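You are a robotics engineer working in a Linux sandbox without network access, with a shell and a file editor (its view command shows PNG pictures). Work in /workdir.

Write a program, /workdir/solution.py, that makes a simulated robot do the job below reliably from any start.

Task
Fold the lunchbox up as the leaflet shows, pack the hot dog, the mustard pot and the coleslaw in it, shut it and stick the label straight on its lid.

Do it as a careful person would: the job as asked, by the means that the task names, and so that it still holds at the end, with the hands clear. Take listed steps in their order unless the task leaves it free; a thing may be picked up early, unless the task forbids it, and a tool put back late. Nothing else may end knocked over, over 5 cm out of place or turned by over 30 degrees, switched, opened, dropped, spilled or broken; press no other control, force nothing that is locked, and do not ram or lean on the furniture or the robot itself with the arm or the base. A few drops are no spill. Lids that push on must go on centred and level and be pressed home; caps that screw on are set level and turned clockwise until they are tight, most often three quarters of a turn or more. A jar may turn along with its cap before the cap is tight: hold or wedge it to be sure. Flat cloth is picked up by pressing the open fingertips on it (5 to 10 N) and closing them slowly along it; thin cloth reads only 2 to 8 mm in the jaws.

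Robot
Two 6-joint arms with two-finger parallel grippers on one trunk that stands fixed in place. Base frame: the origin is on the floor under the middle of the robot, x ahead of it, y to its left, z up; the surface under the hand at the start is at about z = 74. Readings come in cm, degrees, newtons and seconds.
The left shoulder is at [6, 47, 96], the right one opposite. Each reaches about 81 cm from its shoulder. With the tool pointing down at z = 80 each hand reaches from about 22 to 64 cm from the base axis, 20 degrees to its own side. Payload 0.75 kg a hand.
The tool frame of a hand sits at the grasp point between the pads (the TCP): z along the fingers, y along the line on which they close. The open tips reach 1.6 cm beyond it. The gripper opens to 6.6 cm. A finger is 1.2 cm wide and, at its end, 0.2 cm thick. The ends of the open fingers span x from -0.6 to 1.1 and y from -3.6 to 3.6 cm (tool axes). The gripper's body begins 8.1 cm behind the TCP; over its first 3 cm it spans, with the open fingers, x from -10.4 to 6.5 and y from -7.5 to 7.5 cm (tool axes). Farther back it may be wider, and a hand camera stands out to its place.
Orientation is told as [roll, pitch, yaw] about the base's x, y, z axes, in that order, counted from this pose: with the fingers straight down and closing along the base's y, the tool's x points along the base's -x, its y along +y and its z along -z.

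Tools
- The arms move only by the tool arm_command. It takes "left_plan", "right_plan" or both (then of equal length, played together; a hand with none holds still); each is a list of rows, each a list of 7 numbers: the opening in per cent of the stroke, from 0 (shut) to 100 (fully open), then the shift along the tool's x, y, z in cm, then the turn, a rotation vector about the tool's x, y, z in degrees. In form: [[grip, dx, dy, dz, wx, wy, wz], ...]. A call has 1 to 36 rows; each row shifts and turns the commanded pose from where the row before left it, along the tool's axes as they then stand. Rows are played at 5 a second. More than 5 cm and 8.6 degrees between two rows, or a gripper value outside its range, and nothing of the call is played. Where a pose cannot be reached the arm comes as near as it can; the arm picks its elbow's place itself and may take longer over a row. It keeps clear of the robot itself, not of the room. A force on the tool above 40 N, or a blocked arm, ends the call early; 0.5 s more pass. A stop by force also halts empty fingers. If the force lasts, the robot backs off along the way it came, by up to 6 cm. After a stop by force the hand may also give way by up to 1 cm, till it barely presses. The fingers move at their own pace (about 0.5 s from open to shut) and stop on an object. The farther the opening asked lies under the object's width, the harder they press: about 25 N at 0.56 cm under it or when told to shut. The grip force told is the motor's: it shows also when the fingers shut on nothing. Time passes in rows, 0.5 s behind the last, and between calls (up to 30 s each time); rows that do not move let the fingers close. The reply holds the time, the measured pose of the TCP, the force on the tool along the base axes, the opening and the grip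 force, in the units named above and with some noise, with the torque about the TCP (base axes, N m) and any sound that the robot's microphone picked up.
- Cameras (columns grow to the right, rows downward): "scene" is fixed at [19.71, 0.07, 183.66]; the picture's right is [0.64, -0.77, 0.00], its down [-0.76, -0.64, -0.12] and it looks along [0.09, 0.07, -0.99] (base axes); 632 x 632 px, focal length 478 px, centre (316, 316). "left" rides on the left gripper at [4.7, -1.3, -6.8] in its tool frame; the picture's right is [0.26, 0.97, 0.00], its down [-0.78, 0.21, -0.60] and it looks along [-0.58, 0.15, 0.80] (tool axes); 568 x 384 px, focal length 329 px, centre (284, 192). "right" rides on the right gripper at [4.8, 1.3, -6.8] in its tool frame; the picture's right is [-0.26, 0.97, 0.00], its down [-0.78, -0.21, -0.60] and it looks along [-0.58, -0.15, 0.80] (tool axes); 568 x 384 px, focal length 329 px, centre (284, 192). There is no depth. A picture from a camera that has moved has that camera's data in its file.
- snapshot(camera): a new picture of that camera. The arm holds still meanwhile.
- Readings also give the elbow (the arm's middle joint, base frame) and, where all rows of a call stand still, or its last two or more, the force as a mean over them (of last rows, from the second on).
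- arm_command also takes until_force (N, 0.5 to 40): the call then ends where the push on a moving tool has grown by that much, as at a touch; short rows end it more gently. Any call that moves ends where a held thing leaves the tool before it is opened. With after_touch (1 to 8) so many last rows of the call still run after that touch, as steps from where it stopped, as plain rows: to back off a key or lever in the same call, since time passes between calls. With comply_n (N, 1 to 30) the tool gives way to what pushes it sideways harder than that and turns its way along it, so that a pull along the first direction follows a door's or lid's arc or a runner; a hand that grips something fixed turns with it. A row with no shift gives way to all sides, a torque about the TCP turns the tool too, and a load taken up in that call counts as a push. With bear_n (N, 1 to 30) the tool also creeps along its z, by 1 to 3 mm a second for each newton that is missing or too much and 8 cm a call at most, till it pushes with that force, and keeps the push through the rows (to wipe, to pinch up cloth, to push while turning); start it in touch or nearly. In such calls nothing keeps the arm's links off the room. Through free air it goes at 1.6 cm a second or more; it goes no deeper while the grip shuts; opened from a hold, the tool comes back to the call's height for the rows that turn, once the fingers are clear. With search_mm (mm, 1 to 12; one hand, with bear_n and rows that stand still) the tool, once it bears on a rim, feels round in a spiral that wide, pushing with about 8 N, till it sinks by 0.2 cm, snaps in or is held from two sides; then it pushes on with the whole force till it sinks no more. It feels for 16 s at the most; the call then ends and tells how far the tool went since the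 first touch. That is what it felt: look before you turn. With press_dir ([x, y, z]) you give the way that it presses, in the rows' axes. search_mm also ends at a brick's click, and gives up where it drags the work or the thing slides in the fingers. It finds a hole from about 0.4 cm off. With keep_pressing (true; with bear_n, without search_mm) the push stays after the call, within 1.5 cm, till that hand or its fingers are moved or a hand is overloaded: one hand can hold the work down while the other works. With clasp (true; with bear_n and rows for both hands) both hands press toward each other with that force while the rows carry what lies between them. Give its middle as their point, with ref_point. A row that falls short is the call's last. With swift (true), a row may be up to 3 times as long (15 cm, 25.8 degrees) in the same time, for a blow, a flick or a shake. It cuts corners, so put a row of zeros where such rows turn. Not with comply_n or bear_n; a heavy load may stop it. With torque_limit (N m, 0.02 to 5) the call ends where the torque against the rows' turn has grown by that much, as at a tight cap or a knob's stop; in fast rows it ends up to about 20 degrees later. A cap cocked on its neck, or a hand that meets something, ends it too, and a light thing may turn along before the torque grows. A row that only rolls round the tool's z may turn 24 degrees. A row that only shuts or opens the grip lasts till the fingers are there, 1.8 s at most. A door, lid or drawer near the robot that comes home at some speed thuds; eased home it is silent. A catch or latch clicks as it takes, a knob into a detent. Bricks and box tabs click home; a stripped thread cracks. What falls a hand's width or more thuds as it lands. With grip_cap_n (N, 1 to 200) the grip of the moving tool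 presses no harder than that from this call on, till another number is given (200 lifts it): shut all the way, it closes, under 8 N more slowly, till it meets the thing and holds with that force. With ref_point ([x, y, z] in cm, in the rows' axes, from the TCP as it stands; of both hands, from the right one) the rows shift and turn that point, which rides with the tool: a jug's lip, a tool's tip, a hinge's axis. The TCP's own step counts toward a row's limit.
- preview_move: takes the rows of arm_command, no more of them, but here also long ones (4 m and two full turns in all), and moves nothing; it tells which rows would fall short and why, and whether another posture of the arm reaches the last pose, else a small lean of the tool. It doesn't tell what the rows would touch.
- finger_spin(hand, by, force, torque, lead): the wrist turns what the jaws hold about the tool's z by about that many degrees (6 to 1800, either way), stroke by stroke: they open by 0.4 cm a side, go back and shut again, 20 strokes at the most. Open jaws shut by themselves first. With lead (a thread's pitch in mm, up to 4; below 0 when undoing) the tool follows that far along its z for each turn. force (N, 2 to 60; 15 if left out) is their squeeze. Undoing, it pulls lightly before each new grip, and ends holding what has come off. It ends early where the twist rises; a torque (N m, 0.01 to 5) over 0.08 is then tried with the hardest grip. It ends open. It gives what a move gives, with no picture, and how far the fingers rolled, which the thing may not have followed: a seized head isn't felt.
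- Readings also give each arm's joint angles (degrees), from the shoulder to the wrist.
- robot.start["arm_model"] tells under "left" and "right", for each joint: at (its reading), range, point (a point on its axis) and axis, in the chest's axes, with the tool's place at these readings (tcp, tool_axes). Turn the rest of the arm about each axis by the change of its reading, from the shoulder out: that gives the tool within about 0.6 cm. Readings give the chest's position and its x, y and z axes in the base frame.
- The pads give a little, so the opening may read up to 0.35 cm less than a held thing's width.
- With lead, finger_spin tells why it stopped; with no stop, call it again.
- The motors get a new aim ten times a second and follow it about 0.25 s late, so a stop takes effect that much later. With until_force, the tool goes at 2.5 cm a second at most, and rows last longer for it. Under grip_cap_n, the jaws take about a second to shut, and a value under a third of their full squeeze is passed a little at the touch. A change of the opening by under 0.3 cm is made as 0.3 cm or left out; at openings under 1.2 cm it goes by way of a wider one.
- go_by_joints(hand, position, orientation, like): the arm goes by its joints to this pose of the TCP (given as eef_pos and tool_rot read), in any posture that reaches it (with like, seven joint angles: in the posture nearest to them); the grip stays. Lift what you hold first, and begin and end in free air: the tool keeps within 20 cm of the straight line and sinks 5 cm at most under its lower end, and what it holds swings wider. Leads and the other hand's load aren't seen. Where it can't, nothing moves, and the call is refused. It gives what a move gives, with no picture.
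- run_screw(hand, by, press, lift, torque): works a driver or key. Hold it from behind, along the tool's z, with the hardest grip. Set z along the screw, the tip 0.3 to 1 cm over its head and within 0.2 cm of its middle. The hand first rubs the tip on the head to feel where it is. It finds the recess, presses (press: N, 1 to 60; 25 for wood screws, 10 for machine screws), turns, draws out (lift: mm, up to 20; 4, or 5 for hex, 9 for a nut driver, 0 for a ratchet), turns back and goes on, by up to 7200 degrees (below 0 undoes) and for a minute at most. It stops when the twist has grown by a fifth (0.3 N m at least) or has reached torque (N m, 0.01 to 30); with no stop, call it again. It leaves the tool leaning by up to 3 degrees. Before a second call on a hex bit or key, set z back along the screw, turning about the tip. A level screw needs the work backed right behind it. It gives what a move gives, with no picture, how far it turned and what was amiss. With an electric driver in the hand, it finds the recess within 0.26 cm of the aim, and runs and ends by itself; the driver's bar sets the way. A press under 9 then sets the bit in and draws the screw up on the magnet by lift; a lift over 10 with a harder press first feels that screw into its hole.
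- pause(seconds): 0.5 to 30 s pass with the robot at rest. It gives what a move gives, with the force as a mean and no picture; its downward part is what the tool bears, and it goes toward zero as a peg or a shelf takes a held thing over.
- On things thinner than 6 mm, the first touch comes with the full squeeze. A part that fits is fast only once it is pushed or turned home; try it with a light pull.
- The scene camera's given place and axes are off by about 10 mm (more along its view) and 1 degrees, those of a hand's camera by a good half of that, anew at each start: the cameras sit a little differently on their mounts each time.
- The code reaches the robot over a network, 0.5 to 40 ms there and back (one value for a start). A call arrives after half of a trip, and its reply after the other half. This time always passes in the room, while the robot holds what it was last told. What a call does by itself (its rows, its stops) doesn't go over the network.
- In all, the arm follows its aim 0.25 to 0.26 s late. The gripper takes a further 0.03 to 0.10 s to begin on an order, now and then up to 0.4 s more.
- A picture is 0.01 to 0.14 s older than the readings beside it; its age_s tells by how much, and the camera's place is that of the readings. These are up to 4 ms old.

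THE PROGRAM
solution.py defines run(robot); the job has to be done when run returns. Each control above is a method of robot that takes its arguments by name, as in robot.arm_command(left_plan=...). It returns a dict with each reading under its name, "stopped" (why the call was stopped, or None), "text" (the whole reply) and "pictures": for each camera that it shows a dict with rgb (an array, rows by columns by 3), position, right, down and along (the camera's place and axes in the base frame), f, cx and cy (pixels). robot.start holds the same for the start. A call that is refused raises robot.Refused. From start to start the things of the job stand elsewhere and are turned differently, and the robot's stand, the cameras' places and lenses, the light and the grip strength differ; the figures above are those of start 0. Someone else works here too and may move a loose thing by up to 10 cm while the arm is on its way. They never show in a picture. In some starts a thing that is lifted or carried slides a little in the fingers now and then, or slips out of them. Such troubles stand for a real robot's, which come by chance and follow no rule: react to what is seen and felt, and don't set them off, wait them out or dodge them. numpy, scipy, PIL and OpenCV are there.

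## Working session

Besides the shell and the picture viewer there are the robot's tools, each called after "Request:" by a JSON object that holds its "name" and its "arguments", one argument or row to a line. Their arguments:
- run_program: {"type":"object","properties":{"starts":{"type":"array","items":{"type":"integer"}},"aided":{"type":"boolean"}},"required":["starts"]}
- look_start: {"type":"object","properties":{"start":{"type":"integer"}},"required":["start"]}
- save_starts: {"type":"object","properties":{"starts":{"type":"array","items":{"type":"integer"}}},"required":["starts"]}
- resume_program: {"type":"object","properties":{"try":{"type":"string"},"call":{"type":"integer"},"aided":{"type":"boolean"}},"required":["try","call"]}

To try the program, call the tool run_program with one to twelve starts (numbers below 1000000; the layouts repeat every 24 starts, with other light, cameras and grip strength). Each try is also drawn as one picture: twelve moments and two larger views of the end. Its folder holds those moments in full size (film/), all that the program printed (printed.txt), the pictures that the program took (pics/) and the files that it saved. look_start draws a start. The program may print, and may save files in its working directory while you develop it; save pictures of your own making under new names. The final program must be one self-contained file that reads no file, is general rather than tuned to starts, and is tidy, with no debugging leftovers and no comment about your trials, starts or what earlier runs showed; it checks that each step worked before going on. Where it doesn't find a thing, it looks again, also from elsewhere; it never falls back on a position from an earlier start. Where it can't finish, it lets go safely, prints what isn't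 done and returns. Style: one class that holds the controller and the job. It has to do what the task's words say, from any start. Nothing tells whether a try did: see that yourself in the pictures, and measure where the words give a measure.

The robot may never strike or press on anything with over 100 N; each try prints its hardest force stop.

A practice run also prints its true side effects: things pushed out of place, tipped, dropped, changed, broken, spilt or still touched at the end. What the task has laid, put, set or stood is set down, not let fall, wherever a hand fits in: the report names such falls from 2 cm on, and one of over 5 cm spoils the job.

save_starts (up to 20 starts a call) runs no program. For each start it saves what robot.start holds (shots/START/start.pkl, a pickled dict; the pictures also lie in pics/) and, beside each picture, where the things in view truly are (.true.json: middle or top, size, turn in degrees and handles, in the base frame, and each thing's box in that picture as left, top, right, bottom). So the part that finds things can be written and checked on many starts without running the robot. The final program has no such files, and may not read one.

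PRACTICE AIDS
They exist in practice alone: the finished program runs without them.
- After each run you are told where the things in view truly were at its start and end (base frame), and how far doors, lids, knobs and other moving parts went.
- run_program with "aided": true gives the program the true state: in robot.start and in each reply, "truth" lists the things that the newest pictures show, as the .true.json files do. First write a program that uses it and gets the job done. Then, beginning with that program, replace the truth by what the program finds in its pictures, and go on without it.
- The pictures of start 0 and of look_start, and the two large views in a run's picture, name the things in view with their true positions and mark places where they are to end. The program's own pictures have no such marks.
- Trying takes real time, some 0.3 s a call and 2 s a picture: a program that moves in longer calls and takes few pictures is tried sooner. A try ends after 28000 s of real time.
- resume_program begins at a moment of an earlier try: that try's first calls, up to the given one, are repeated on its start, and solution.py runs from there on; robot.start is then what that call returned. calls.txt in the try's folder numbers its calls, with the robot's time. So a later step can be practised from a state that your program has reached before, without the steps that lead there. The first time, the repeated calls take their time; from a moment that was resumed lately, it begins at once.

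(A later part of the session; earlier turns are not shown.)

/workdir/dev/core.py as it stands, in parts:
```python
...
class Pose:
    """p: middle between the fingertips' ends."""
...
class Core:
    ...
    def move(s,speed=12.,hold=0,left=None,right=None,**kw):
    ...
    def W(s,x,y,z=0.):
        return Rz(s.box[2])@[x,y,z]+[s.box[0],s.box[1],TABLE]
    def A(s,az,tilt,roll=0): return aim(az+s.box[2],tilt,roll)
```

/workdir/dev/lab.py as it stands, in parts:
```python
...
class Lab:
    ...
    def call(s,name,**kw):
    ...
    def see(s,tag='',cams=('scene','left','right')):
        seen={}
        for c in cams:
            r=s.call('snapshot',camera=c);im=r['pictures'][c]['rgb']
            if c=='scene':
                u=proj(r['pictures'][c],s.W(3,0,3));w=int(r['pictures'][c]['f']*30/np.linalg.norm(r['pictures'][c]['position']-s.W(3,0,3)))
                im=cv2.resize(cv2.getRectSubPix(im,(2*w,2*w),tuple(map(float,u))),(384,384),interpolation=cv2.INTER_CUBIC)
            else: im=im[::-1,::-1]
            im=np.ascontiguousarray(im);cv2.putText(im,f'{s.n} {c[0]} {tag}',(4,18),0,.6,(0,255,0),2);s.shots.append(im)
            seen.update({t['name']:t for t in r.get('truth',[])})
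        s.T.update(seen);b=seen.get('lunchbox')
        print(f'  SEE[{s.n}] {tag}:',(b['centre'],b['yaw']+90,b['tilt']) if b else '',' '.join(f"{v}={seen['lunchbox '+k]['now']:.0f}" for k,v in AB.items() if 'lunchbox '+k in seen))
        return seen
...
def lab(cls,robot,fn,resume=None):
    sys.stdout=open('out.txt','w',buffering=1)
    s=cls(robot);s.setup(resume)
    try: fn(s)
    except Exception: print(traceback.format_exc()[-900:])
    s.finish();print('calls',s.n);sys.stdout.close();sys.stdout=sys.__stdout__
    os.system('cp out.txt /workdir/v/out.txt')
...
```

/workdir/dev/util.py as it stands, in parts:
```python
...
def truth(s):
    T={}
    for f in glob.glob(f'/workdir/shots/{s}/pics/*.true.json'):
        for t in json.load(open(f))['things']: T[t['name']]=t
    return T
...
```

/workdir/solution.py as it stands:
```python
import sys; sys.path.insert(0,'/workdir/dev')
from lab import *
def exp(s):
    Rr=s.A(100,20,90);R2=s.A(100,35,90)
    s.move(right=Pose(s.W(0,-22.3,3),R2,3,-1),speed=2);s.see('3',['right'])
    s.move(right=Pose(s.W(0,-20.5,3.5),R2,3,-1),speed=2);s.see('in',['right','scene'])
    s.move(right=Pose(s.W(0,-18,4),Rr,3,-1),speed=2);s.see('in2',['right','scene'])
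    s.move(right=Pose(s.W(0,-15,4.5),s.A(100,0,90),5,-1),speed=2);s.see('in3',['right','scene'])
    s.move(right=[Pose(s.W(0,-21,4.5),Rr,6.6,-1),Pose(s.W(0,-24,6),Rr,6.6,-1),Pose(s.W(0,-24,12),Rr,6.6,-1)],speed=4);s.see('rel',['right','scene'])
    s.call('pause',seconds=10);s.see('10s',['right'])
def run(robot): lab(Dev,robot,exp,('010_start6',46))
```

```bash
cd /workdir; cat dev/cal.py dev/vis.py dev/util.py; ls v; ls runs/010_start6 runs/011_start6
```

```text
from vis import *
CAMPOS={h:np.array([4.75,-1.27*SIDE[h],-6.81]) for h in HANDS}
class Cal(Core):
    def __init__(s,robot):
        super().__init__(robot)
        s.mount={h:np.zeros(7) for h in HANDS};s.scene=None
    def look(s,name):
        v=View(s.call('snapshot',camera=name)['pictures'][name],name)
        if name in HANDS:
            v.a=s.joints(name);p,R=fk(name,v.a);v.mt=R.T@(v.t0-p);v.mR=R.T@v.R0
        s.place(v);return v
    def camera(s,v,off,mount):
        p,R=fk(v.name,v.a+off);return p+R@(v.mt+mount[:3]),R@rv(mount[3:6])@v.mR,v.f0*(1+mount[6]/100)
    def place(s,v):
        if v.name in HANDS: v.t,v.R,v.f=s.camera(v,s.off[v.name],s.mount[v.name])
        elif s.scene: v.t,v.R=s.scene
    def viewpoint(s,h,target,az,tilt,roll,height,gap=STROKE):
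        """mirror-symmetric angles, given for the right hand"""
        sg=-SIDE[h];R=aim(az*sg,tilt,roll*sg);d=R@unit([-.45,.11*SIDE[h],.89]);c=R@(CAMPOS[h]-TIP)
        p=np.asarray(target)-d*(target[2]-TABLE-height-c[2])/d[2]-c
        p[0]=np.clip(p[0],24,52);home=np.array([34,24*SIDE[h],p[2]])
        for t in np.linspace(0,1,21):
            P=Pose(p+(home-p)*t,R,gap)
            try:
                if s.solve(h,P)[2]>40: return P
            except Unreachable: pass
        raise Unreachable('view')
    def park(s,h): return Pose([30,44*SIDE[h],98],aim(-25*SIDE[h],10),STROKE)
    def calibrate(s):
        v=View(s.robot.start['pictures']['scene'],'scene')
        _,s.box=match_blank(card_map(v),(32,8),32,range(-60,61,4))
        s.sync('left',s.park('left'))
        views=[]
        for h in('right','left'):
            for k,(az,tilt,roll,height) in enumerate([(60,5,0,24),(50,30,-85,17),(100,15,-25,13),(75,-8,20,13),(100,30,95,17),(45,15,60,22)]):
                P=s.viewpoint(h,s.W(9,3*SIDE[h]),az,tilt,roll,height)
                if k==0 and h=='right': s.sync(h,P)
                else: s.swing(**{h:P})
                v=s.look(h);good=trace_blank(v,s.box,10 if k==0 else 6);print(h,k,good,len(v.match[0]),v.apparent)
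                if good:
                    views.append(v)
                    if len(views)==1: s.box=v.apparent
            s.swing(**{h:s.park(h)})
        s.fit_arms(views)
        v=s.look('scene')
        if trace_blank(v,s.box,10):
            A=Rz(s.box[2]-v.apparent[2]);t,R=v.traced;s.scene=(A@(t-[*v.apparent[:2],0])+[*s.box[:2],0],A@R)
        return views
    def fit_arms(s,views):
        sig=np.r_[np.tile([.7,.5,.6,2.5,1.5,2.5,.5,.5,.5,.5,.5,.3,.4],2)];X=[blank_points(s.box,v.t)[0][v.match[0]] for v in views];b0=s.box.copy()
        def f(x):
            o=[x[:26]/sig];A=Rz(x[28]);c=np.r_[b0[:2],0]
            for v,P in zip(views,X):
                y=x[:13] if v.name=='left' else x[13:26]
                o.append(((v.project((P-c)@A.T+c+[x[26],x[27],0],*s.camera(v,y[:6],y[6:]))-v.match[1])*v.match[2]).sum(1)*.4)
            return np.concatenate(o)
        r=least_squares(f,np.zeros(29));x=r.x
        s.box=b0+x[26:];s.off={'left':x[:6],'right':x[13:19]};s.mount={'left':x[6:13],'right':x[19:26]}
        for v in views: s.place(v)
        print('CAL rms',np.std(r.fun[26:])/.4,s.box,x[:13],x[13:26])
import cv2
from geo import *
from scipy.optimize import least_squares
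from scipy.ndimage import map_coordinates, minimum_filter1d
OUTLINE=[[(30.9,0),(30.9,6.5),(30.6,7.63),(29.82,8.42),(28.7,8.7),(25.3,8.7)],[(24.5,9.3),(22.7,14.55),(18.6,14.55),(17.4,14.0),(16.27,13.35),(15.07,12.39),(13.96,11.34),(13.4,10.35)],
 [(12.5,10.4),(12.3,13.4),(11.0,15.9),(6.9,15.9)],[(6.15,17.3),(5.85,23.4),(4.6,23.4)],[(2.2,23.4),(-2.2,23.4)],[(-4.6,23.4),(-5.85,23.4),(-6.15,17.3)],
 [(-6.9,15.9),(-11,15.9),(-12.3,13.4),(-12.5,10.2)],[(-12.7,9.9),(-12.7,1.3)]]
def outline_samples():
    P=[];N=[]
    for line in OUTLINE:
        for a,b in zip(np.array(line),np.array(line[1:])):
            t=unit(b-a);k=max(1,int(np.linalg.norm(b-a)/.5))
            for u in (np.arange(k)+.5)/k:
                for sg in(1,-1): P.append((a+(b-a)*u)*[1,sg]);N.append([t[1],-t[0]*sg])
    return np.array(P),np.array(N)
OP,ON=outline_samples()
def rv(v): return Rot.from_rotvec(v,degrees=True).as_matrix()
class View:
    def __init__(s,pic,name):
        s.name=name;s.rgb=np.asarray(pic['rgb']);s.f=s.f0=pic['f'];s.c=np.array([pic['cx'],pic['cy']])-.5
        s.t=s.t0=np.array(pic['position'],float);s.R=s.R0=Rot.from_matrix(np.stack([pic['right'],pic['down'],pic['along']],1)).as_matrix()
        f=cv2.GaussianBlur(s.rgb.astype(np.float32),(0,0),.7);t=f.sum(2)+10
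        s.soft=f;s.warm=(f[...,0]-f[...,2])/t;s.light=t/3
    def project(s,X,t=None,R=None,f=None):
        d=(X-(s.t if t is None else t))@(s.R if R is None else R);return d[...,:2]/np.maximum(d[...,2:],.5)*(f or s.f)+s.c
    def ground(s,u,z):
        u=np.asarray(u,float);d=np.concatenate([(u-s.c)/s.f,np.ones(u.shape[:-1]+(1,))],-1)@s.R.T
        return s.t+d*(z-s.t[2])/d[...,2:]
    def sample(s,img,u,fill=0):
        u=np.clip(u,-9,9999).astype(np.float32);return cv2.remap(img,u[...,0],u[...,1],cv2.INTER_LINEAR,borderValue=fill)
GX,GY=np.arange(-15,95,.5),np.arange(-65,85,.5)
def plan_grid(z): return np.stack([*np.meshgrid(GX,GY,indexing='ij'),np.full((len(GX),len(GY)),z)],-1)
def card_map(v):
    """+1 where the table plane shows card, -1 where bare table, 0 unknown"""
    G=plan_grid(TABLE+.2);u=v.project(G);w=v.sample(v.warm,u);l=v.sample(v.light,u)
    zone=(G[...,0]>19)&(G[...,0]<62)&(G[...,1]<48)&(G[...,1]>-45)&(l>90)
    if zone.sum()<200: return None
    top=np.percentile(l[zone],97);white=np.median(w[zone&(l>=.93*top)]);v.white=white
    card=(w>white+.065)&(l>.45*top);bare=(w<white+.045)&(l>.65*top)
    return (card.astype(np.float32)-bare)*(G[...,0]<72)*(G[...,0]>8)
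_stamps={}
def stamp(yaw):
    if yaw not in _stamps:
        m=np.zeros((145,145),np.uint8)
        for p in PANELS.values(): cv2.fillPoly(m,[np.round((np.array(p[3])@Rz(yaw)[:2,:2].T*2+72)[:,::-1]*8).astype(np.int32)],1,shift=3)
        k=cv2.getStructuringElement(cv2.MORPH_ELLIPSE,(11,11))
        _stamps[yaw]=2.*m-cv2.dilate(m,k)-.7*cv2.erode(m,k)
    return _stamps[yaw].astype(np.float32)
def match_blank(M,near=None,reach=6,yaws=None):
    best=(-1e9,None)
    for yaw in yaws:
        S=cv2.filter2D(M,-1,stamp(yaw),borderType=cv2.BORDER_CONSTANT)
        if near is not None: S[np.hypot(GX[:,None]-near[0],GY[None]-near[1])>reach]=-1e9
        i,j=np.unravel_index(S.argmax(),S.shape)
        if S[i,j]>best[0]: best=(S[i,j],np.array([GX[i],GY[j],yaw],float))
    return best
def blank_points(pose,t):
    A=Rz(pose[2])[:2,:2];P=OP@A.T+pose[:2];N=ON@A.T
    z=np.where(((t[:2]-P)*N).sum(1)>0,TABLE,TABLE+.3)
    return np.c_[P,z],np.c_[N,z*0]
def blank_edges(v,t,R,pose,rng):
    X,N=blank_points(pose,t);u=v.project(X,t,R);T=v.project(X+.1*np.c_[-N[:,1],N[:,0],N[:,2]],t,R)-u;n=np.c_[T[:,1],-T[:,0]];n/=np.linalg.norm(n,axis=1)[:,None]+1e-9
    n*=np.sign((n*(v.project(X+.1*N,t,R)-u)).sum(1))[:,None]
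    ss=np.arange(-rng-5,rng+5.1,.5);q=u[:,None]+n[:,None]*ss[:,None]
    Cc=v.sample(v.warm,q);B=v.sample(v.light,q)
    g=(Cc[:,:-8]-Cc[:,8:])[:,6:-6];g2=(Cc[:,:-4]-Cc[:,4:])[:,8:-8]
    okk=(minimum_filter1d(B,21,axis=1)[:,10:-10]>50)&(B[:,20:]>B[:,:-20]*.85)&(B[:,:-20]>80)
    sc=(g+g2)*okk;k=np.clip(sc.argmax(1),1,sc.shape[1]-2);i=np.arange(len(k))
    good=(g[i,k]>.045)&okk[i,k-1]&okk[i,k+1]&((X-t)@R[:,2]>3)
    a0,a1,a2=sc[i,k-1],sc[i,k],sc[i,k+1];d=ss[10:-10][k]+.5*np.clip(.5*(a0-a2)/np.minimum(a0-2*a1+a2,-1e-6),-1,1)
    return np.where(good)[0],(u+n*d[:,None])[good],n[good]
def trace_blank(v,guess,reach=6,turn=9):
    """Finds the blank's outline in one view; stores matches and the apparent pose."""
    M=card_map(v)
    if M is None: return False
    y0=3*round(guess[2]/3);_,pose=match_blank(M,guess,reach,range(y0-turn,y0+turn+1,3));x=np.zeros(6)
    px=v.f/np.linalg.norm(v.t-[*pose[:2],TABLE]);mid=np.r_[pose[:2],TABLE]
    cam=lambda x:(mid+rv(x[3:])@(v.t-mid)+x[:3],rv(x[3:])@v.R)
    for rng,fs in((round(1.8*px),.4*px),(round(px),.2*px),(5,1),(3,.5)):
        i,m,n=blank_edges(v,*cam(x),pose,rng)
        if len(i)<30: return False
        X=blank_points(pose,v.t)[0][i]
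        r=least_squares(lambda x:np.r_[((v.project(X,*cam(x))-m)*n).sum(1),x[:3]*fs*.2,x[3:]*fs*.15],x,loss='cauchy',f_scale=fs);x=r.x
    k=abs(r.fun[:-6])<1;v.match=(i[k],m[k],n[k]);v.apparent=pose;v.traced=cam(x)
    return k.sum()>=50 and k.mean()>.65
import json,pickle,glob,cv2
import numpy as np
from PIL import Image
np.set_printoptions(precision=2,suppress=True,linewidth=200)
def loadpic(path):
    path=path[:-4] if path.endswith('.png') else path
    d=json.load(open(path+'.json')); d={k:(np.array(v) if isinstance(v,list) else v) for k,v in d.items()}
    d['rgb']=np.array(Image.open(path+'.png').convert('RGB')); return d
def truth(s):
    T={}
    for f in glob.glob(f'/workdir/shots/{s}/pics/*.true.json'):
        for t in json.load(open(f))['things']: T[t['name']]=t
    return T
def start(s): return pickle.load(open(f'/workdir/shots/{s}/start.pkl','rb'))
def proj(p,X):
    d=np.asarray(X,float)-p['position']; z=d@p['along']
    return np.stack([p['cx']+p['f']*(d@p['right'])/z,p['cy']+p['f']*(d@p['down'])/z],-1)
def save(name,img): Image.fromarray(np.clip(img,0,255).astype(np.uint8)).save('/workdir/v/'+name+'.png')
def grid(imgs,cols):
    h=max(i.shape[0] for i in imgs);w=max(i.shape[1] for i in imgs)
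    M=np.zeros((h*((len(imgs)+cols-1)//cols),w*cols,3),np.uint8)
    for k,i in enumerate(imgs): M[(k//cols)*h:(k//cols)*h+i.shape[0],(k%cols)*w:(k%cols)*w+i.shape[1]]=i
    return M
def boxpose(T):
    """x,y,yaw(deg) of the blank from truth"""
    M={'lunchbox':(0,0),'lunchbox back wall':(9.55,0),'lunchbox front wall':(-9.55,0),'lunchbox lid':(18.96,0)}
    for n,s in(('left',1),('right',-1)):
        M[f'lunchbox {n} outer wall']=(0,13.5*s);M[f'lunchbox {n} wall top']=(0,16.98*s);M[f'lunchbox {n} inner wall']=(0,20.42*s)
        M[f'lunchbox {n} back ear']=(9.42,12.86*s);M[f'lunchbox {n} front ear']=(-9.42,12.86*s);M[f'lunchbox {n} lid wing']=(19.07,11.56*s)
    a=np.array([complex(*M[n]) for n in M if n in T]);b=np.array([complex(*T[n]['centre'][:2]) for n in M if n in T])
    r=np.sum((b-b.mean())*np.conj(a-a.mean()));r/=abs(r);c=b.mean()-r*a.mean()
    return np.array([c.real,c.imag,np.degrees(np.angle(r))])
def rectify(p,pose,xr=(34,-16),yr=(27,-27),res=.05,z=74.25,gridstep=0):
    xs=np.arange(xr[0],xr[1],-res);ys=np.arange(yr[0],yr[1],-res)
    X,Y=np.meshgrid(xs,ys,indexing='ij');c,s=np.cos(np.radians(pose[2])),np.sin(np.radians(pose[2]))
    uv=proj(p,np.stack([pose[0]+c*X-s*Y,pose[1]+s*X+c*Y,X*0+z],-1)).astype(np.float32)-.5
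    im=cv2.remap(p['rgb'],uv[...,0],uv[...,1],cv2.INTER_CUBIC)
    if gridstep:
        for x in range(-100,100,gridstep):
            for y in range(-100,100,gridstep): cv2.circle(im,(round((yr[0]-y)/res),round((xr[0]-x)/res)),2 if x%10==0 and y%10==0 else 1,(0,0,255),-1)
    return im
a.png
b.png
m0.png
m1.png
m2.png
m3.png
out.txt
see.png
runs/010_start6:
calls.txt
film
film.png
out.txt
pics
printed.txt
see.png
solution.py
states.pkl

runs/011_start6:
calls.txt
film
film.png
out.txt
pics
printed.txt
see.png
solution.py
states.pkl
```

View /workdir/start0/pics/000_scene.png

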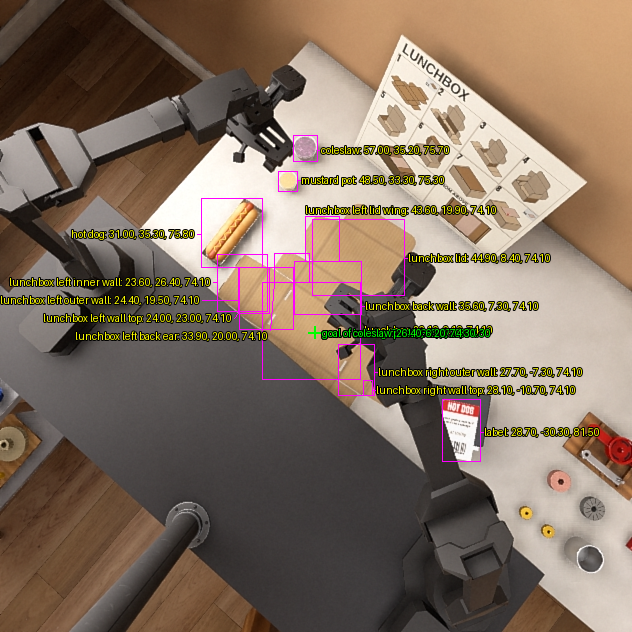

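View /workdir/runs/010_start6/see.png

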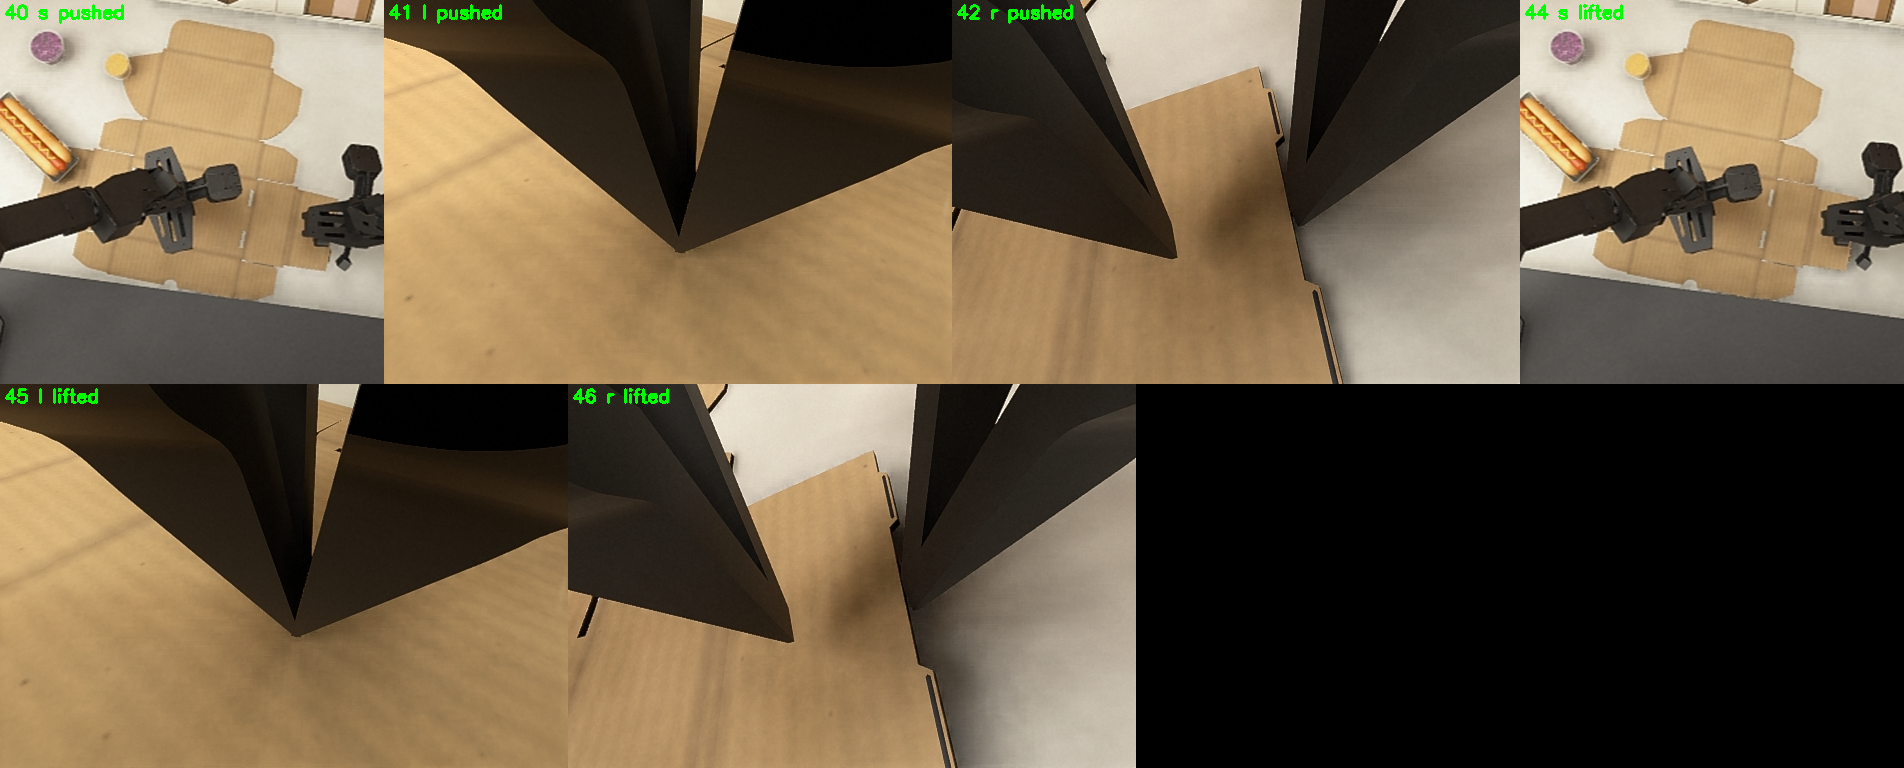

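```bash
cd /workdir; cat runs/010_start6/solution.py; tail -n 25 runs/010_start6/out.txt; python3 -c "
import sys;sys.path.insert(0,'dev')
from util import *
T=truth(0)
for k,v in T.items(): print(v)
" | cut -c1-420 | head -30
```

```text
import sys; sys.path.insert(0,'/workdir/dev')
from lab import *
def exp(s):
    if not getattr(s,'dry',0): s.calibrate()
    else: s.box=boxpose(truth(6));s.sync('left',s.park('left'));s.sync('right',s.park('right'))
    print(boxpose(truth(6)))
    Rl=aim(-70,10);Rr=s.A(100,20,90)
    s.swing(left=Pose(s.W(0,0,10),Rl),right=Pose(s.W(0,-24.6,10),Rr,3,-1))
    s.move(left=Pose(s.W(0,0,2),Rl),right=Pose(s.W(0,-24.6,2),Rr,3,-1))
    for z in (.6,.3,0,-.3):
        s.move(left=Pose(s.W(0,0,z+.2),Rl),right=Pose(s.W(0,-24.6,z),Rr,3,-1),speed=3,hold=2)
    s.move(right=Pose(s.W(0,-24.6,-.15),Rr,3,-1),speed=3)
    for y in(23.8,23.4,23.1,22.8):
        s.move(right=Pose(s.W(0,-y,-.15),Rr,3,-1),speed=2)
    s.see('pushed')
    s.move(right=Pose(s.W(0,-22.7,1.5),Rr,3,-1),speed=2)
    s.see('lifted')
def run(robot): lab(Dev,robot,exp)
left 2 True 115 [30.5 14.  -3. ]
[21] 37.3 L [37.7 20.6 87. ] e[ 0.12 -0.02 -0.04] F[-9.  9. -1.] g6.60
left 3 True 108 [31.5 13.5 -3. ]
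[23] 40.9 L [34.3 26.1 91.1] e[0.07 0.02 0.09] F[11. -4. -1.] g6.60
left 4 True 135 [31.5 14.5 -3. ]
[25] 43.4 L [26.8 16.5 96.3] e[ 0.07 -0.12  0.26] F[-1.  1. -7.] g6.60
left 5 True 127 [32.5 14.5  0. ]
[27] 46.5 L [30.  44.  98.2] e[0.02 0.   0.21] F[ 8. -2.  2.] g6.60
CAL rms 0.6851500979335984 [30.6  14.81 -3.78] [-0.35  0.18 -0.1  -0.35  0.05  0.99 -0.45  0.46  1.04 -0.36  0.14 -0.    0.06] [-0.37  0.16 -0.02  0.93  0.81 -2.07 -0.09 -0.16  0.68 -0.59  0.15 -0.03 -0.04]
[30.89 14.91 -3.45]
[29] 50.7 L [30.6 14.7 84.2] e[-0.02 -0.11  0.16] F[-6.  8.  1.] g0.00 R [29.  -8.1 84.6] e[0.15 0.13 0.1 ] F[-6. -8.  2.] g3.00
[30] 52.0 L [30.5 14.9 75.9] e[-0.08  0.07 -0.05] F[ 3. -2.  4.] g0.00 R [28.7 -8.3 76.4] e[-0.16 -0.02 -0.12] F[3. 3. 4.] g3.00
[31] 53.5 L [30.5 14.9 74.7] e[-0.11  0.08 -0.07] F[ 3. -2.  5.] g0.00 R [28.6 -8.3 75. ] e[-0.26 -0.07 -0.19] F[-0.  0.  3.] g3.00
[32] 54.6 L [30.4 14.9 74.3] e[-0.16  0.1  -0.17] F[ 2. -1.  5.] g0.00 R [28.5 -8.4 74.6] e[-0.3  -0.11 -0.21] F[-1. -1.  4.] g3.00
[33] 55.8 L [30.4 14.9 74.2] e[-0.16  0.07  0.03] F[-0.  2.  9.] g0.00 R [28.5 -8.3 74.5] e[-0.34 -0.1  -0.07] F[-4. -6.  9.] g3.04
[34] 56.9 L [30.5 14.9 74.2] e[-0.13  0.05  0.3 ] F[-3.  5. 14.] g0.00 R [28.5 -8.3 74.5] e[-0.33 -0.08  0.22] F[ -6. -11.  16.] g3.07
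[35] 57.7 R [28.5 -8.3 74.5] e[-0.32 -0.1   0.07] F[ 4.  6. -6.] g3.00
[36] 58.6 R [28.8 -7.5 74.5] e[-0.08 -0.06  0.08] F[ -8. -12.   8.] g3.05
[37] 59.5 R [28.9 -7.1 74.5] e[-0.01 -0.08  0.08] F[ -8. -12.   6.] g3.04
[38] 60.2 R [28.9 -7.1 74.5] e[ 0.02 -0.31  0.1 ] F[-10. -19.  11.] g3.13
[39] 60.9 R [29.  -7.  74.5] e[ 0.04 -0.54  0.1 ] F[-11. -23.  14.] g3.20
  SEE[42] pushed: ([31.0, 14.9, 74.1], -3.0, 0) F=0 B=0 lFE=0 lBE=0 lO=0 rFE=0 rBE=0 rO=0 rT=-0 rI=-0
[43] 62.5 R [29.  -7.  75.5] e[ 0.04 -0.62 -0.52] F[-2. -9. -6.] g3.16
  SEE[46] lifted: ([31.0, 14.9, 74.1], -3.0, 0) F=0 B=0 lFE=0 lBE=0 lO=0 rFE=0 rBE=0 rO=2 rT=3 rI=3
calls 46
{'name': 'lunchbox', 'centre': [26.1, 6.1, 74.1], 'size': [20.6, 12.8, 0.3], 'yaw': -83.0, 'tilt': 0, 'foot_top_z': [74.0, 74.3]}
{'name': 'hot dog', 'centre': [31.0, 35.3, 75.8], 'size': [16.6, 5.4, 3.6], 'yaw': 3.0, 'tilt': 0, 'foot_top_z': [74.0, 77.6]}
{'name': 'lunchbox inside', 'top': [26.4, 6.2, 74.3], 'size': [16.2, 10.1], 'yaw': -83.0}
{'name': 'mustard pot', 'centre': [48.5, 33.3, 75.3], 'size': [4.4, 4.4, 2.7], 'yaw': -110.0, 'tilt': 0, 'foot_top_z': [74.0, 76.7], 'box': [241, 64, 294, 120]}
{'name': 'coleslaw', 'centre': [57.0, 35.2, 75.7], 'size': [5.6, 5.6, 3.4], 'yaw': 39.0, 'tilt': 0, 'foot_top_z': [74.0, 77.4], 'box': [242, 148, 300, 208]}
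{'name': 'label', 'centre': [28.7, -30.3, 81.5], 'size': [7.6, 11.4, 0.0], 'yaw': -61.0, 'tilt': 0, 'foot_top_z': [81.4, 81.6]}
{'name': 'lunchbox left lid wing', 'centre': [43.6, 19.9, 74.1], 'handles': [[44.7, 22.3, 74.1]], 'moves': 'turns', 'axis': [0.99, 0.12, 0.0], 'pivot': [43.6, 17.5, 74.1], 'now': 0.0, 'shut_open': [90.0, 0.0], 'box': [79, 0, 155, 57]}
{'name': 'lunchbox left back ear', 'centre': [33.9, 20.0, 74.1], 'handles': [[33.2, 22.3, 74.1]], 'moves': 'turns', 'axis': [0.99, 0.12, 0.0], 'pivot': [34.4, 17.2, 74.1], 'now': 0.0, 'shut_open': [90.0, 0.0]}
{'name': 'lunchbox left inner wall', 'centre': [23.6, 26.4, 74.1], 'handles': [[23.4, 28.7, 74.1]], 'moves': 'turns', 'axis': [0.99, 0.12, 0.0], 'pivot': [24.0, 23.3, 74.1], 'now': 0.0, 'shut_open': [90.0, 0.0]}
{'name': 'lunchbox left wall top', 'centre': [24.0, 23.0, 74.1], 'moves': 'turns', 'axis': [0.99, 0.12, 0.0], 'pivot': [24.1, 22.6, 74.1], 'now': 0.0, 'shut_open': [90.0, 0.0]}
{'name': 'lunchbox left outer wall', 'centre': [24.4, 19.5, 74.1], 'moves': 'turns', 'axis': [0.99, 0.12, 0.0], 'pivot': [24.8, 16.4, 74.1], 'now': 0.0, 'shut_open': [90.0, 0.0]}
{'name': 'lunchbox right outer wall', 'centre': [27.7, -7.3, 74.1], 'moves': 'turns', 'axis': [-0.99, -0.12, 0.0], 'pivot': [27.3, -4.1, 74.1], 'now': 0.0, 'shut_open': [90.0, 0.0]}
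{'name': 'lunchbox right wall top', 'centre': [28.1, -10.7, 74.1], 'moves': 'turns', 'axis': [-0.99, -0.12, 0.0], 'pivot': [28.0, -10.4, 74.1], 'now': 0.0, 'shut_open': [90.0, 0.0]}
{'name': 'lunchbox right back ear', 'centre': [36.9, -5.5, 74.1], 'handles': [[36.8, -7.9, 74.1]], 'moves': 'turns', 'axis': [-0.99, -0.12, 0.0], 'pivot': [36.8, -2.6, 74.1], 'now': 0.0, 'shut_open': [90.0, 0.0]}
{'name': 'lunchbox lid', 'centre': [44.9, 8.4, 74.1], 'moves': 'turns', 'axis': [0.12, -0.99, 0.0], 'pivot': [38.7, 7.6, 74.1], 'now': -0.0, 'shut_open': [90.0, 0.0], 'box': [0, 0, 97, 66]}
{'name': 'lunchbox back wall', 'centre': [35.6, 7.3, 74.1], 'moves': 'turns', 'axis': [0.12, -0.99, 0.0], 'pivot': [32.4, 6.9, 74.1], 'now': -0.0, 'shut_open': [90.0, 0.0]}
```

```bash
cd /workdir; cat > solution.py <<'E'
import sys; sys.path.insert(0,'/workdir/dev')
from lab import *
def exp(s):
    Rr=s.A(100,20,90)
    def P(r,th,g=3): return Pose(s.W(0,-17-r*np.cos(np.radians(th)),r*np.sin(np.radians(th))),Rr,g,-1)
    s.move(right=[P(5.8,22),P(5.7,30),P(5.6,38)],speed=2);s.see('38',['right'])
    s.move(right=[P(5.2,46),P(4.8,55)],speed=2);s.see('55',['right','scene'])
    s.move(right=[P(4.8,70),P(4.8,85)],speed=2);s.see('85',['right','scene'])
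    s.move(right=[P(5.5,45),P(8,30)],speed=4);s.see('rel',['right','scene'])
    s.call('pause',seconds=10);s.see('10s',['right'])
def run(robot): lab(Dev,robot,exp,('010_start6',46))
E
python3 dev/dry.py 6
```

```text
dry ok, 8 s, calls 59
```

Request:
{"name": "resume_program", "arguments": {
  "try": "010_start6",
  "call": 46,
  "aided": true
}}

```text
start 6: the program ran to its end; ended at 81 s after 13 calls; force stops 0; side effects: lunch box is still touched; picture: runs/012_start6/film.png
truly, at the start (base frame, cm): lunchbox middle [30.9, 14.9, 74.2], turned -94.0 degrees; hot dog middle [38.7, 40.9, 76.0], turned -126.0 degrees; lunchbox inside top [31.3, 14.9, 74.3], turned -94.0 degrees; mustard pot middle [52.1, 29.2, 75.5], turned 105.0 degrees; coleslaw middle [53.6, 40.9, 75.7], turned 58.0 degrees; label middle [33.7, -33.0, 81.5], turned -98.0 degrees; lunchbox right outer wall middle [30.1, 1.4, 74.2], turned to 0.0 degrees (shut 90.0, open 0.0); lunchbox right wall top middle [29.9, -2.0, 74.2], turned to -0.0 degrees (shut 90.0, open 0.0); lunchbox right front ear middle [20.7, 2.7, 74.2], turned to -0.0 degrees (shut 90.0, open 0.0); lunchbox right inner wall middle [29.7, -5.5, 74.2], turned to -0.0 degrees (shut 90.0, open 0.0); lunchbox right back ear middle [39.5, 1.5, 74.1], turned to 0.0 degrees (shut 90.0, open 0.0); lunchbox front wall middle [21.4, 15.5, 74.2], turned to -0.0 degrees (shut 90.0, open 0.0); lunchbox back wall middle [40.4, 14.3, 74.2], turned to 0.0 degrees (shut 90.0, open 0.0); lunchbox right lid wing middle [49.2, 2.2, 74.2], turned to 0.0 degrees (shut 90.0, open 0.0); lunchbox lid middle [49.8, 13.8, 74.2], turned to -0.0 degrees (shut 90.0, open 0.0); lunchbox left inner wall middle [32.1, 35.3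, 74.2], turned to -0.0 degrees (shut 90.0, open 0.0)
truly, at the end (base frame, cm): lunchbox middle [31.1, 14.8, 74.1], turned -93.0 degrees; hot dog middle [38.7, 40.9, 76.0], turned -126.0 degrees; lunchbox inside top [31.5, 14.8, 74.3], turned -93.0 degrees; mustard pot middle [52.2, 29.3, 75.5], turned 106.0 degrees; coleslaw middle [53.6, 40.9, 75.7], turned 58.0 degrees; label middle [33.7, -33.0, 81.5], turned -98.0 degrees; lunchbox right inner wall middle [30.0, -5.5, 74.2], turned to -0.6 degrees (shut 90.0, open 0.0); lunchbox right wall top middle [30.2, -2.1, 74.2], turned to -0.5 degrees (shut 90.0, open 0.0); lunchbox front wall middle [21.5, 15.4, 74.2], turned to 0.0 degrees (shut 90.0, open 0.0); lunchbox back wall middle [40.6, 14.3, 74.1], turned to 0.0 degrees (shut 90.0, open 0.0); lunchbox right outer wall middle [30.3, 1.4, 74.2], turned to 0.6 degrees (shut 90.0, open 0.0); lunchbox left outer wall middle [31.8, 28.3, 74.2], turned to 0.0 degrees (shut 90.0, open 0.0); lunchbox right front ear middle [21.0, 2.5, 74.2], turned to 0.0 degrees (shut 90.0, open 0.0); lunchbox right back ear middle [39.8, 1.5, 74.1], turned to 0.0 degrees (shut 90.0, open 0.0); lunchbox left front ear middle [22.3, 28.2, 74.2], turned to 0.0 degrees (shut 90.0, open 0.0); lunchbox left back ear middle [41.1, 27.2, 74.1], turned to 0.0 degrees (shut 90.0, open 0.0)
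truly, parts that move: lunchbox right outer wall turns from 90 (shut) to 0 (open) degrees: 0 at the start, 0 to 2 on the way, 0.6 at the end; lunchbox right wall top turns from 90 (shut) to 0 (open) degrees: -0 at the start, -0.5 to 2.9 on the way, -0.5 at the end; lunchbox right front ear turns from 90 (shut) to 0 (open) degrees: -0 at the start, -0 to -0 on the way, 0 at the end; lunchbox right inner wall turns from 90 (shut) to 0 (open) degrees: -0 at the start, -0.6 to 2.6 on the way, -0.6 at the end; lunchbox right back ear turns from 90 (shut) to 0 (open) degrees: 0 at the start, 0 to 0 on the way, 0 at the end; lunchbox front wall turns from 90 (shut) to 0 (open) degrees: -0 at the start, -0 to -0 on the way, 0 at the end; lunchbox back wall turns from 90 (shut) to 0 (open) degrees: 0 at the start, 0 to 0 on the way, 0 at the end; lunchbox right lid wing turns from 90 (shut) to 0 (open) degrees: 0 at the start, 0 to 0 on the way, 0 at the end
```

```bash
cd /workdir; cat v/out.txt
```

```text
[47] 64.4 R [29.1 -5.1 78.1] e[ 0.08 -0.03  0.1 ] F[-1. -2. -7.] g3.00
  SEE[48] 38: ([31.0, 14.9, 74.1], -3.0, 0) F=0 B=0 lFE=0 lBE=0 lO=0 rFE=0 rBE=0 rO=1 rT=-0 rI=-1
[49] 66.2 R [29.1 -3.5 78.4] e[ 0.   -0.08 -0.07] F[ -6. -10.   2.] g3.00
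  SEE[51] 55: ([31.0, 14.9, 74.1], -3.0, 0) F=0 B=0 lFE=0 lBE=0 lO=0 rFE=0 rBE=0 rO=1 rT=-0 rI=-1
[52] 68.3 R [29.3 -1.  79.1] e[-0.    0.08 -0.2 ] F[ -6. -11.   2.] g3.00
  SEE[54] 85: ([31.0, 14.9, 74.1], -3.0, 0) F=0 B=0 lFE=0 lBE=0 lO=0 rFE=0 rBE=0 rO=1 rT=-0 rI=-1
[55] 70.7 R [28.8 -7.6 78.5] e[-0.03 -0.06 -0.05] F[ 7. 10. -4.] g3.00
  SEE[57] rel: ([31.0, 14.9, 74.1], -3.0, 0) F=0 B=0 lFE=0 lBE=0 lO=0 rFE=0 rBE=0 rO=1 rT=-0 rI=-1
  SEE[59] 10s: ([31.1, 14.8, 74.1], -3.0, 0) F=0 B=0 lFE=0 lBE=0 lO=0 rFE=0 rBE=0 rO=1 rT=-0 rI=-1
calls 59
```

```bash
cd /workdir; cat >> dev/lab.py <<'E'
    def zoom(s,tag,h,w=110):
        seen=s.see(tag,[h]);im=s.shots.pop();c=im[230-w//2-20:230+w//2+20,284-w:284+w]
        im=cv2.resize(c,None,fx=2.18,fy=2.18,interpolation=cv2.INTER_CUBIC);cv2.putText(im,f'{s.n} {tag}',(4,18),0,.6,(0,255,0),2);s.shots.append(im);return seen
E
sed -i "s/for k,v in AB.items() if 'lunchbox '+k in seen))/for k,v in AB.items() if 'lunchbox '+k in seen and abs(seen['lunchbox '+k]['now'])>.5))/" dev/lab.py
cat > solution.py <<'E'
import sys; sys.path.insert(0,'/workdir/dev')
from lab import *
def exp(s):
    for tilt,d in((20,.3),(5,.4),(40,.4)):
        Rr=s.A(90,tilt,90)
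        def P(r,th,g=2,dz=0): return Pose(s.W(0,-17-r*np.cos(np.radians(th)),r*np.sin(np.radians(th))+dz),Rr,g,-1)
        s.move(right=[P(7.6,0,dz=1.5)],speed=5)
        s.move(right=[P(7.2,0,dz=-.2),P(6.4-d,0,dz=-.2)],speed=2);s.zoom(f't{tilt}','right')
        for th in (6,14,30):
            s.move(right=[P(6.4-d,th-3),P(6.4-d,th)],speed=1.5);s.zoom(f't{tilt} {th}','right')
def run(robot): lab(Dev,robot,exp,('010_start6',35))
E
python3 dev/dry.py 6
```

```text
dry ok, 24 s, calls 62
```

Request:
{"name": "resume_program", "arguments": {
  "try": "010_start6",
  "call": 35,
  "aided": true
}}

```text
start 6: the program ran to its end; ended at 82 s after 27 calls; force stops 0; side effects: lunch box is still touched; picture: runs/013_start6/film.png
truly, at the start (base frame, cm): lunchbox middle [30.9, 14.9, 74.2], turned -94.0 degrees; hot dog middle [38.7, 40.9, 76.0], turned -126.0 degrees; lunchbox inside top [31.3, 14.9, 74.3], turned -94.0 degrees; mustard pot middle [52.1, 29.2, 75.5], turned 105.0 degrees; coleslaw middle [53.6, 40.9, 75.7], turned 58.0 degrees; label middle [33.7, -33.0, 81.5], turned -98.0 degrees; lunchbox right outer wall middle [30.1, 1.4, 74.2], turned to 0.0 degrees (shut 90.0, open 0.0); lunchbox right wall top middle [29.9, -2.0, 74.2], turned to -0.0 degrees (shut 90.0, open 0.0); lunchbox right front ear middle [20.7, 2.7, 74.2], turned to -0.0 degrees (shut 90.0, open 0.0); lunchbox right inner wall middle [29.7, -5.5, 74.2], turned to -0.0 degrees (shut 90.0, open 0.0); lunchbox right back ear middle [39.5, 1.5, 74.1], turned to 0.0 degrees (shut 90.0, open 0.0); lunchbox front wall middle [21.4, 15.5, 74.2], turned to -0.0 degrees (shut 90.0, open 0.0); lunchbox back wall middle [40.4, 14.3, 74.2], turned to 0.0 degrees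 (shut 90.0, open 0.0); lunchbox right lid wing middle [49.2, 2.2, 74.2], turned to 0.0 degrees (shut 90.0, open 0.0); lunchbox lid middle [49.8, 13.8, 74.2], turned to -0.0 degrees (shut 90.0, open 0.0); lunchbox left inner wall middle [32.1, 35.3, 74.2], turned to -0.0 degrees (shut 90.0, open 0.0)
truly, at the end (base frame, cm): lunchbox middle [31.0, 14.8, 74.1], turned -93.0 degrees; hot dog middle [38.7, 40.9, 76.0], turned -125.0 degrees; mustard pot middle [52.2, 29.2, 75.5], turned 106.0 degrees; coleslaw middle [53.6, 40.9, 75.7], turned 58.0 degrees; label middle [33.7, -33.0, 81.5], turned -98.0 degrees; lunchbox right inner wall middle [29.8, -5.6, 74.2], turned to -0.0 degrees (shut 90.0, open 0.0); lunchbox right wall top middle [30.0, -2.2, 74.2], turned to -0.0 degrees (shut 90.0, open 0.0); lunchbox front wall middle [21.5, 15.4, 74.2], turned to 0.0 degrees (shut 90.0, open 0.0); lunchbox back wall middle [40.5, 14.2, 74.1], turned to 0.0 degrees (shut 90.0, open 0.0); lunchbox right outer wall middle [30.2, 1.3, 74.1], turned to 0.0 degrees (shut 90.0, open 0.0); lunchbox left outer wall middle [31.8, 28.3, 74.2], turned to 0.0 degrees (shut 90.0, open 0.0); lunchbox right back ear middle [39.6, 1.4, 74.1], turned to 0.0 degrees (shut 90.0, open 0.0); lunchbox right front ear middle [20.8, 2.5, 74.2], turned to 0.0 degrees (shut 90.0, open 0.0); lunchbox left front ear middle [22.3, 28.2, 74.2], turned to 0.0 degrees (shut 90.0, open 0.0); lunchbox left back ear middle [41.1, 27.1, 74.1], turned to 0.0 degrees (shut 90.0, open 0.0); lunchbox left wall top middle [32.0, 31.8, 74.2], turned to -0.0 degrees (shut 90.0, open 0.0)
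truly, parts that move: lunchbox right outer wall turns from 90 (shut) to 0 (open) degrees: 0 at the start, 0 to 0 on the way, 0 at the end; lunchbox right wall top turns from 90 (shut) to 0 (open) degrees: -0 at the start, -0 to -0 on the way, -0 at the end; lunchbox right front ear turns from 90 (shut) to 0 (open) degrees: -0 at the start, -0 to -0 on the way, 0 at the end; lunchbox right inner wall turns from 90 (shut) to 0 (open) degrees: -0 at the start, -0 to -0 on the way, -0 at the end; lunchbox right back ear turns from 90 (shut) to 0 (open) degrees: 0 at the start, 0 to 0 on the way, 0 at the end; lunchbox front wall turns from 90 (shut) to 0 (open) degrees: -0 at the start, -0 to -0 on the way, 0 at the end; lunchbox back wall turns from 90 (shut) to 0 (open) degrees: 0 at the start, 0 to 0 on the way, 0 at the end; lunchbox right lid wing turns from 90 (shut) to 0 (open) degrees: 0 at the start, 0 to 0 on the way, 0 at the end
```

```bash
cd /workdir; cat v/out.txt
```

```text
[36] 58.8 R [29.  -9.2 77.4] e[-0.06 -0.49  1.52] F[ 6.  9. -6.] g2.00
[37] 60.9 R [29.2 -7.7 75.6] e[ 0.06 -0.48  1.41] F[-5. -9.  4.] g2.00
  SEE[38] t20: ([30.9, 14.8, 74.1], -3.0, 0) 
[39] 62.2 R [29.2 -7.6 76.6] e[ 0.03 -0.45  1.6 ] F[-2. -2. -7.] g2.00
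  SEE[40] t20 6: ([30.9, 14.8, 74.1], -3.0, 0) 
[41] 63.5 R [29.2 -7.5 77.4] e[ 0.02 -0.47  1.58] F[-0. -3. -7.] g2.00
  SEE[42] t20 14: ([30.9, 14.8, 74.1], -3.0, 0) 
[43] 65.5 R [29.3 -7.  79. ] e[ 0.06 -0.57  1.61] F[-2. -3. -7.] g2.00
  SEE[44] t20 30: ([30.9, 14.8, 74.1], -3.0, 0) 
[45] 66.8 R [29.1 -9.1 77. ] e[ 0.03 -0.48  1.4 ] F[-6. -9.  2.] g2.00
[46] 68.9 R [29.2 -7.6 75.3] e[ 0.04 -0.53  1.38] F[ -6. -10.   2.] g2.00
  SEE[47] t5: ([31.0, 14.8, 74.1], -3.0, 0) 
[48] 70.2 R [29.2 -7.4 76.4] e[ 0.06 -0.43  1.71] F[-1. -3. -6.] g2.00
  SEE[49] t5 6: ([31.0, 14.8, 74.1], -3.0, 0) 
[50] 71.5 R [29.2 -7.4 77.2] e[ 0.05 -0.5   1.69] F[-1. -3. -7.] g2.00
  SEE[51] t5 14: ([31.0, 14.8, 74.1], -3.0, 0) 
[52] 73.5 R [29.3 -6.8 78.8] e[ 0.06 -0.57  1.67] F[-0. -2. -7.] g2.00
  SEE[53] t5 30: ([31.0, 14.8, 74.1], -3.0, 0) 
[54] 75.6 R [29.  -9.6 77.5] e[-0.05 -0.7   1.3 ] F[2. 3. 3.] g2.00
[55] 77.7 R [29.2 -7.8 76. ] e[ 0.04 -0.54  1.45] F[-4. -8.  4.] g2.00
  SEE[56] t40: ([31.0, 14.8, 74.1], -3.0, 0) 
[57] 79.0 R [29.1 -7.9 76.8] e[-0.03 -0.68  1.45] F[ 6.  5. -8.] g2.00
  SEE[58] t40 6: ([31.0, 14.8, 74.1], -3.0, 0) 
[59] 80.4 R [29.1 -7.8 77.7] e[-0.05 -0.66  1.58] F[ 4.  3. -8.] g2.00
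  SEE[60] t40 14: ([31.0, 14.8, 74.1], -3.0, 0) 
[61] 82.3 R [29.3 -7.  79.4] e[ 0.13 -0.54  1.66] F[ 0. -1. -7.] g2.00
  SEE[62] t40 30: ([31.0, 14.8, 74.1], -3.0, 0) 
calls 62
```

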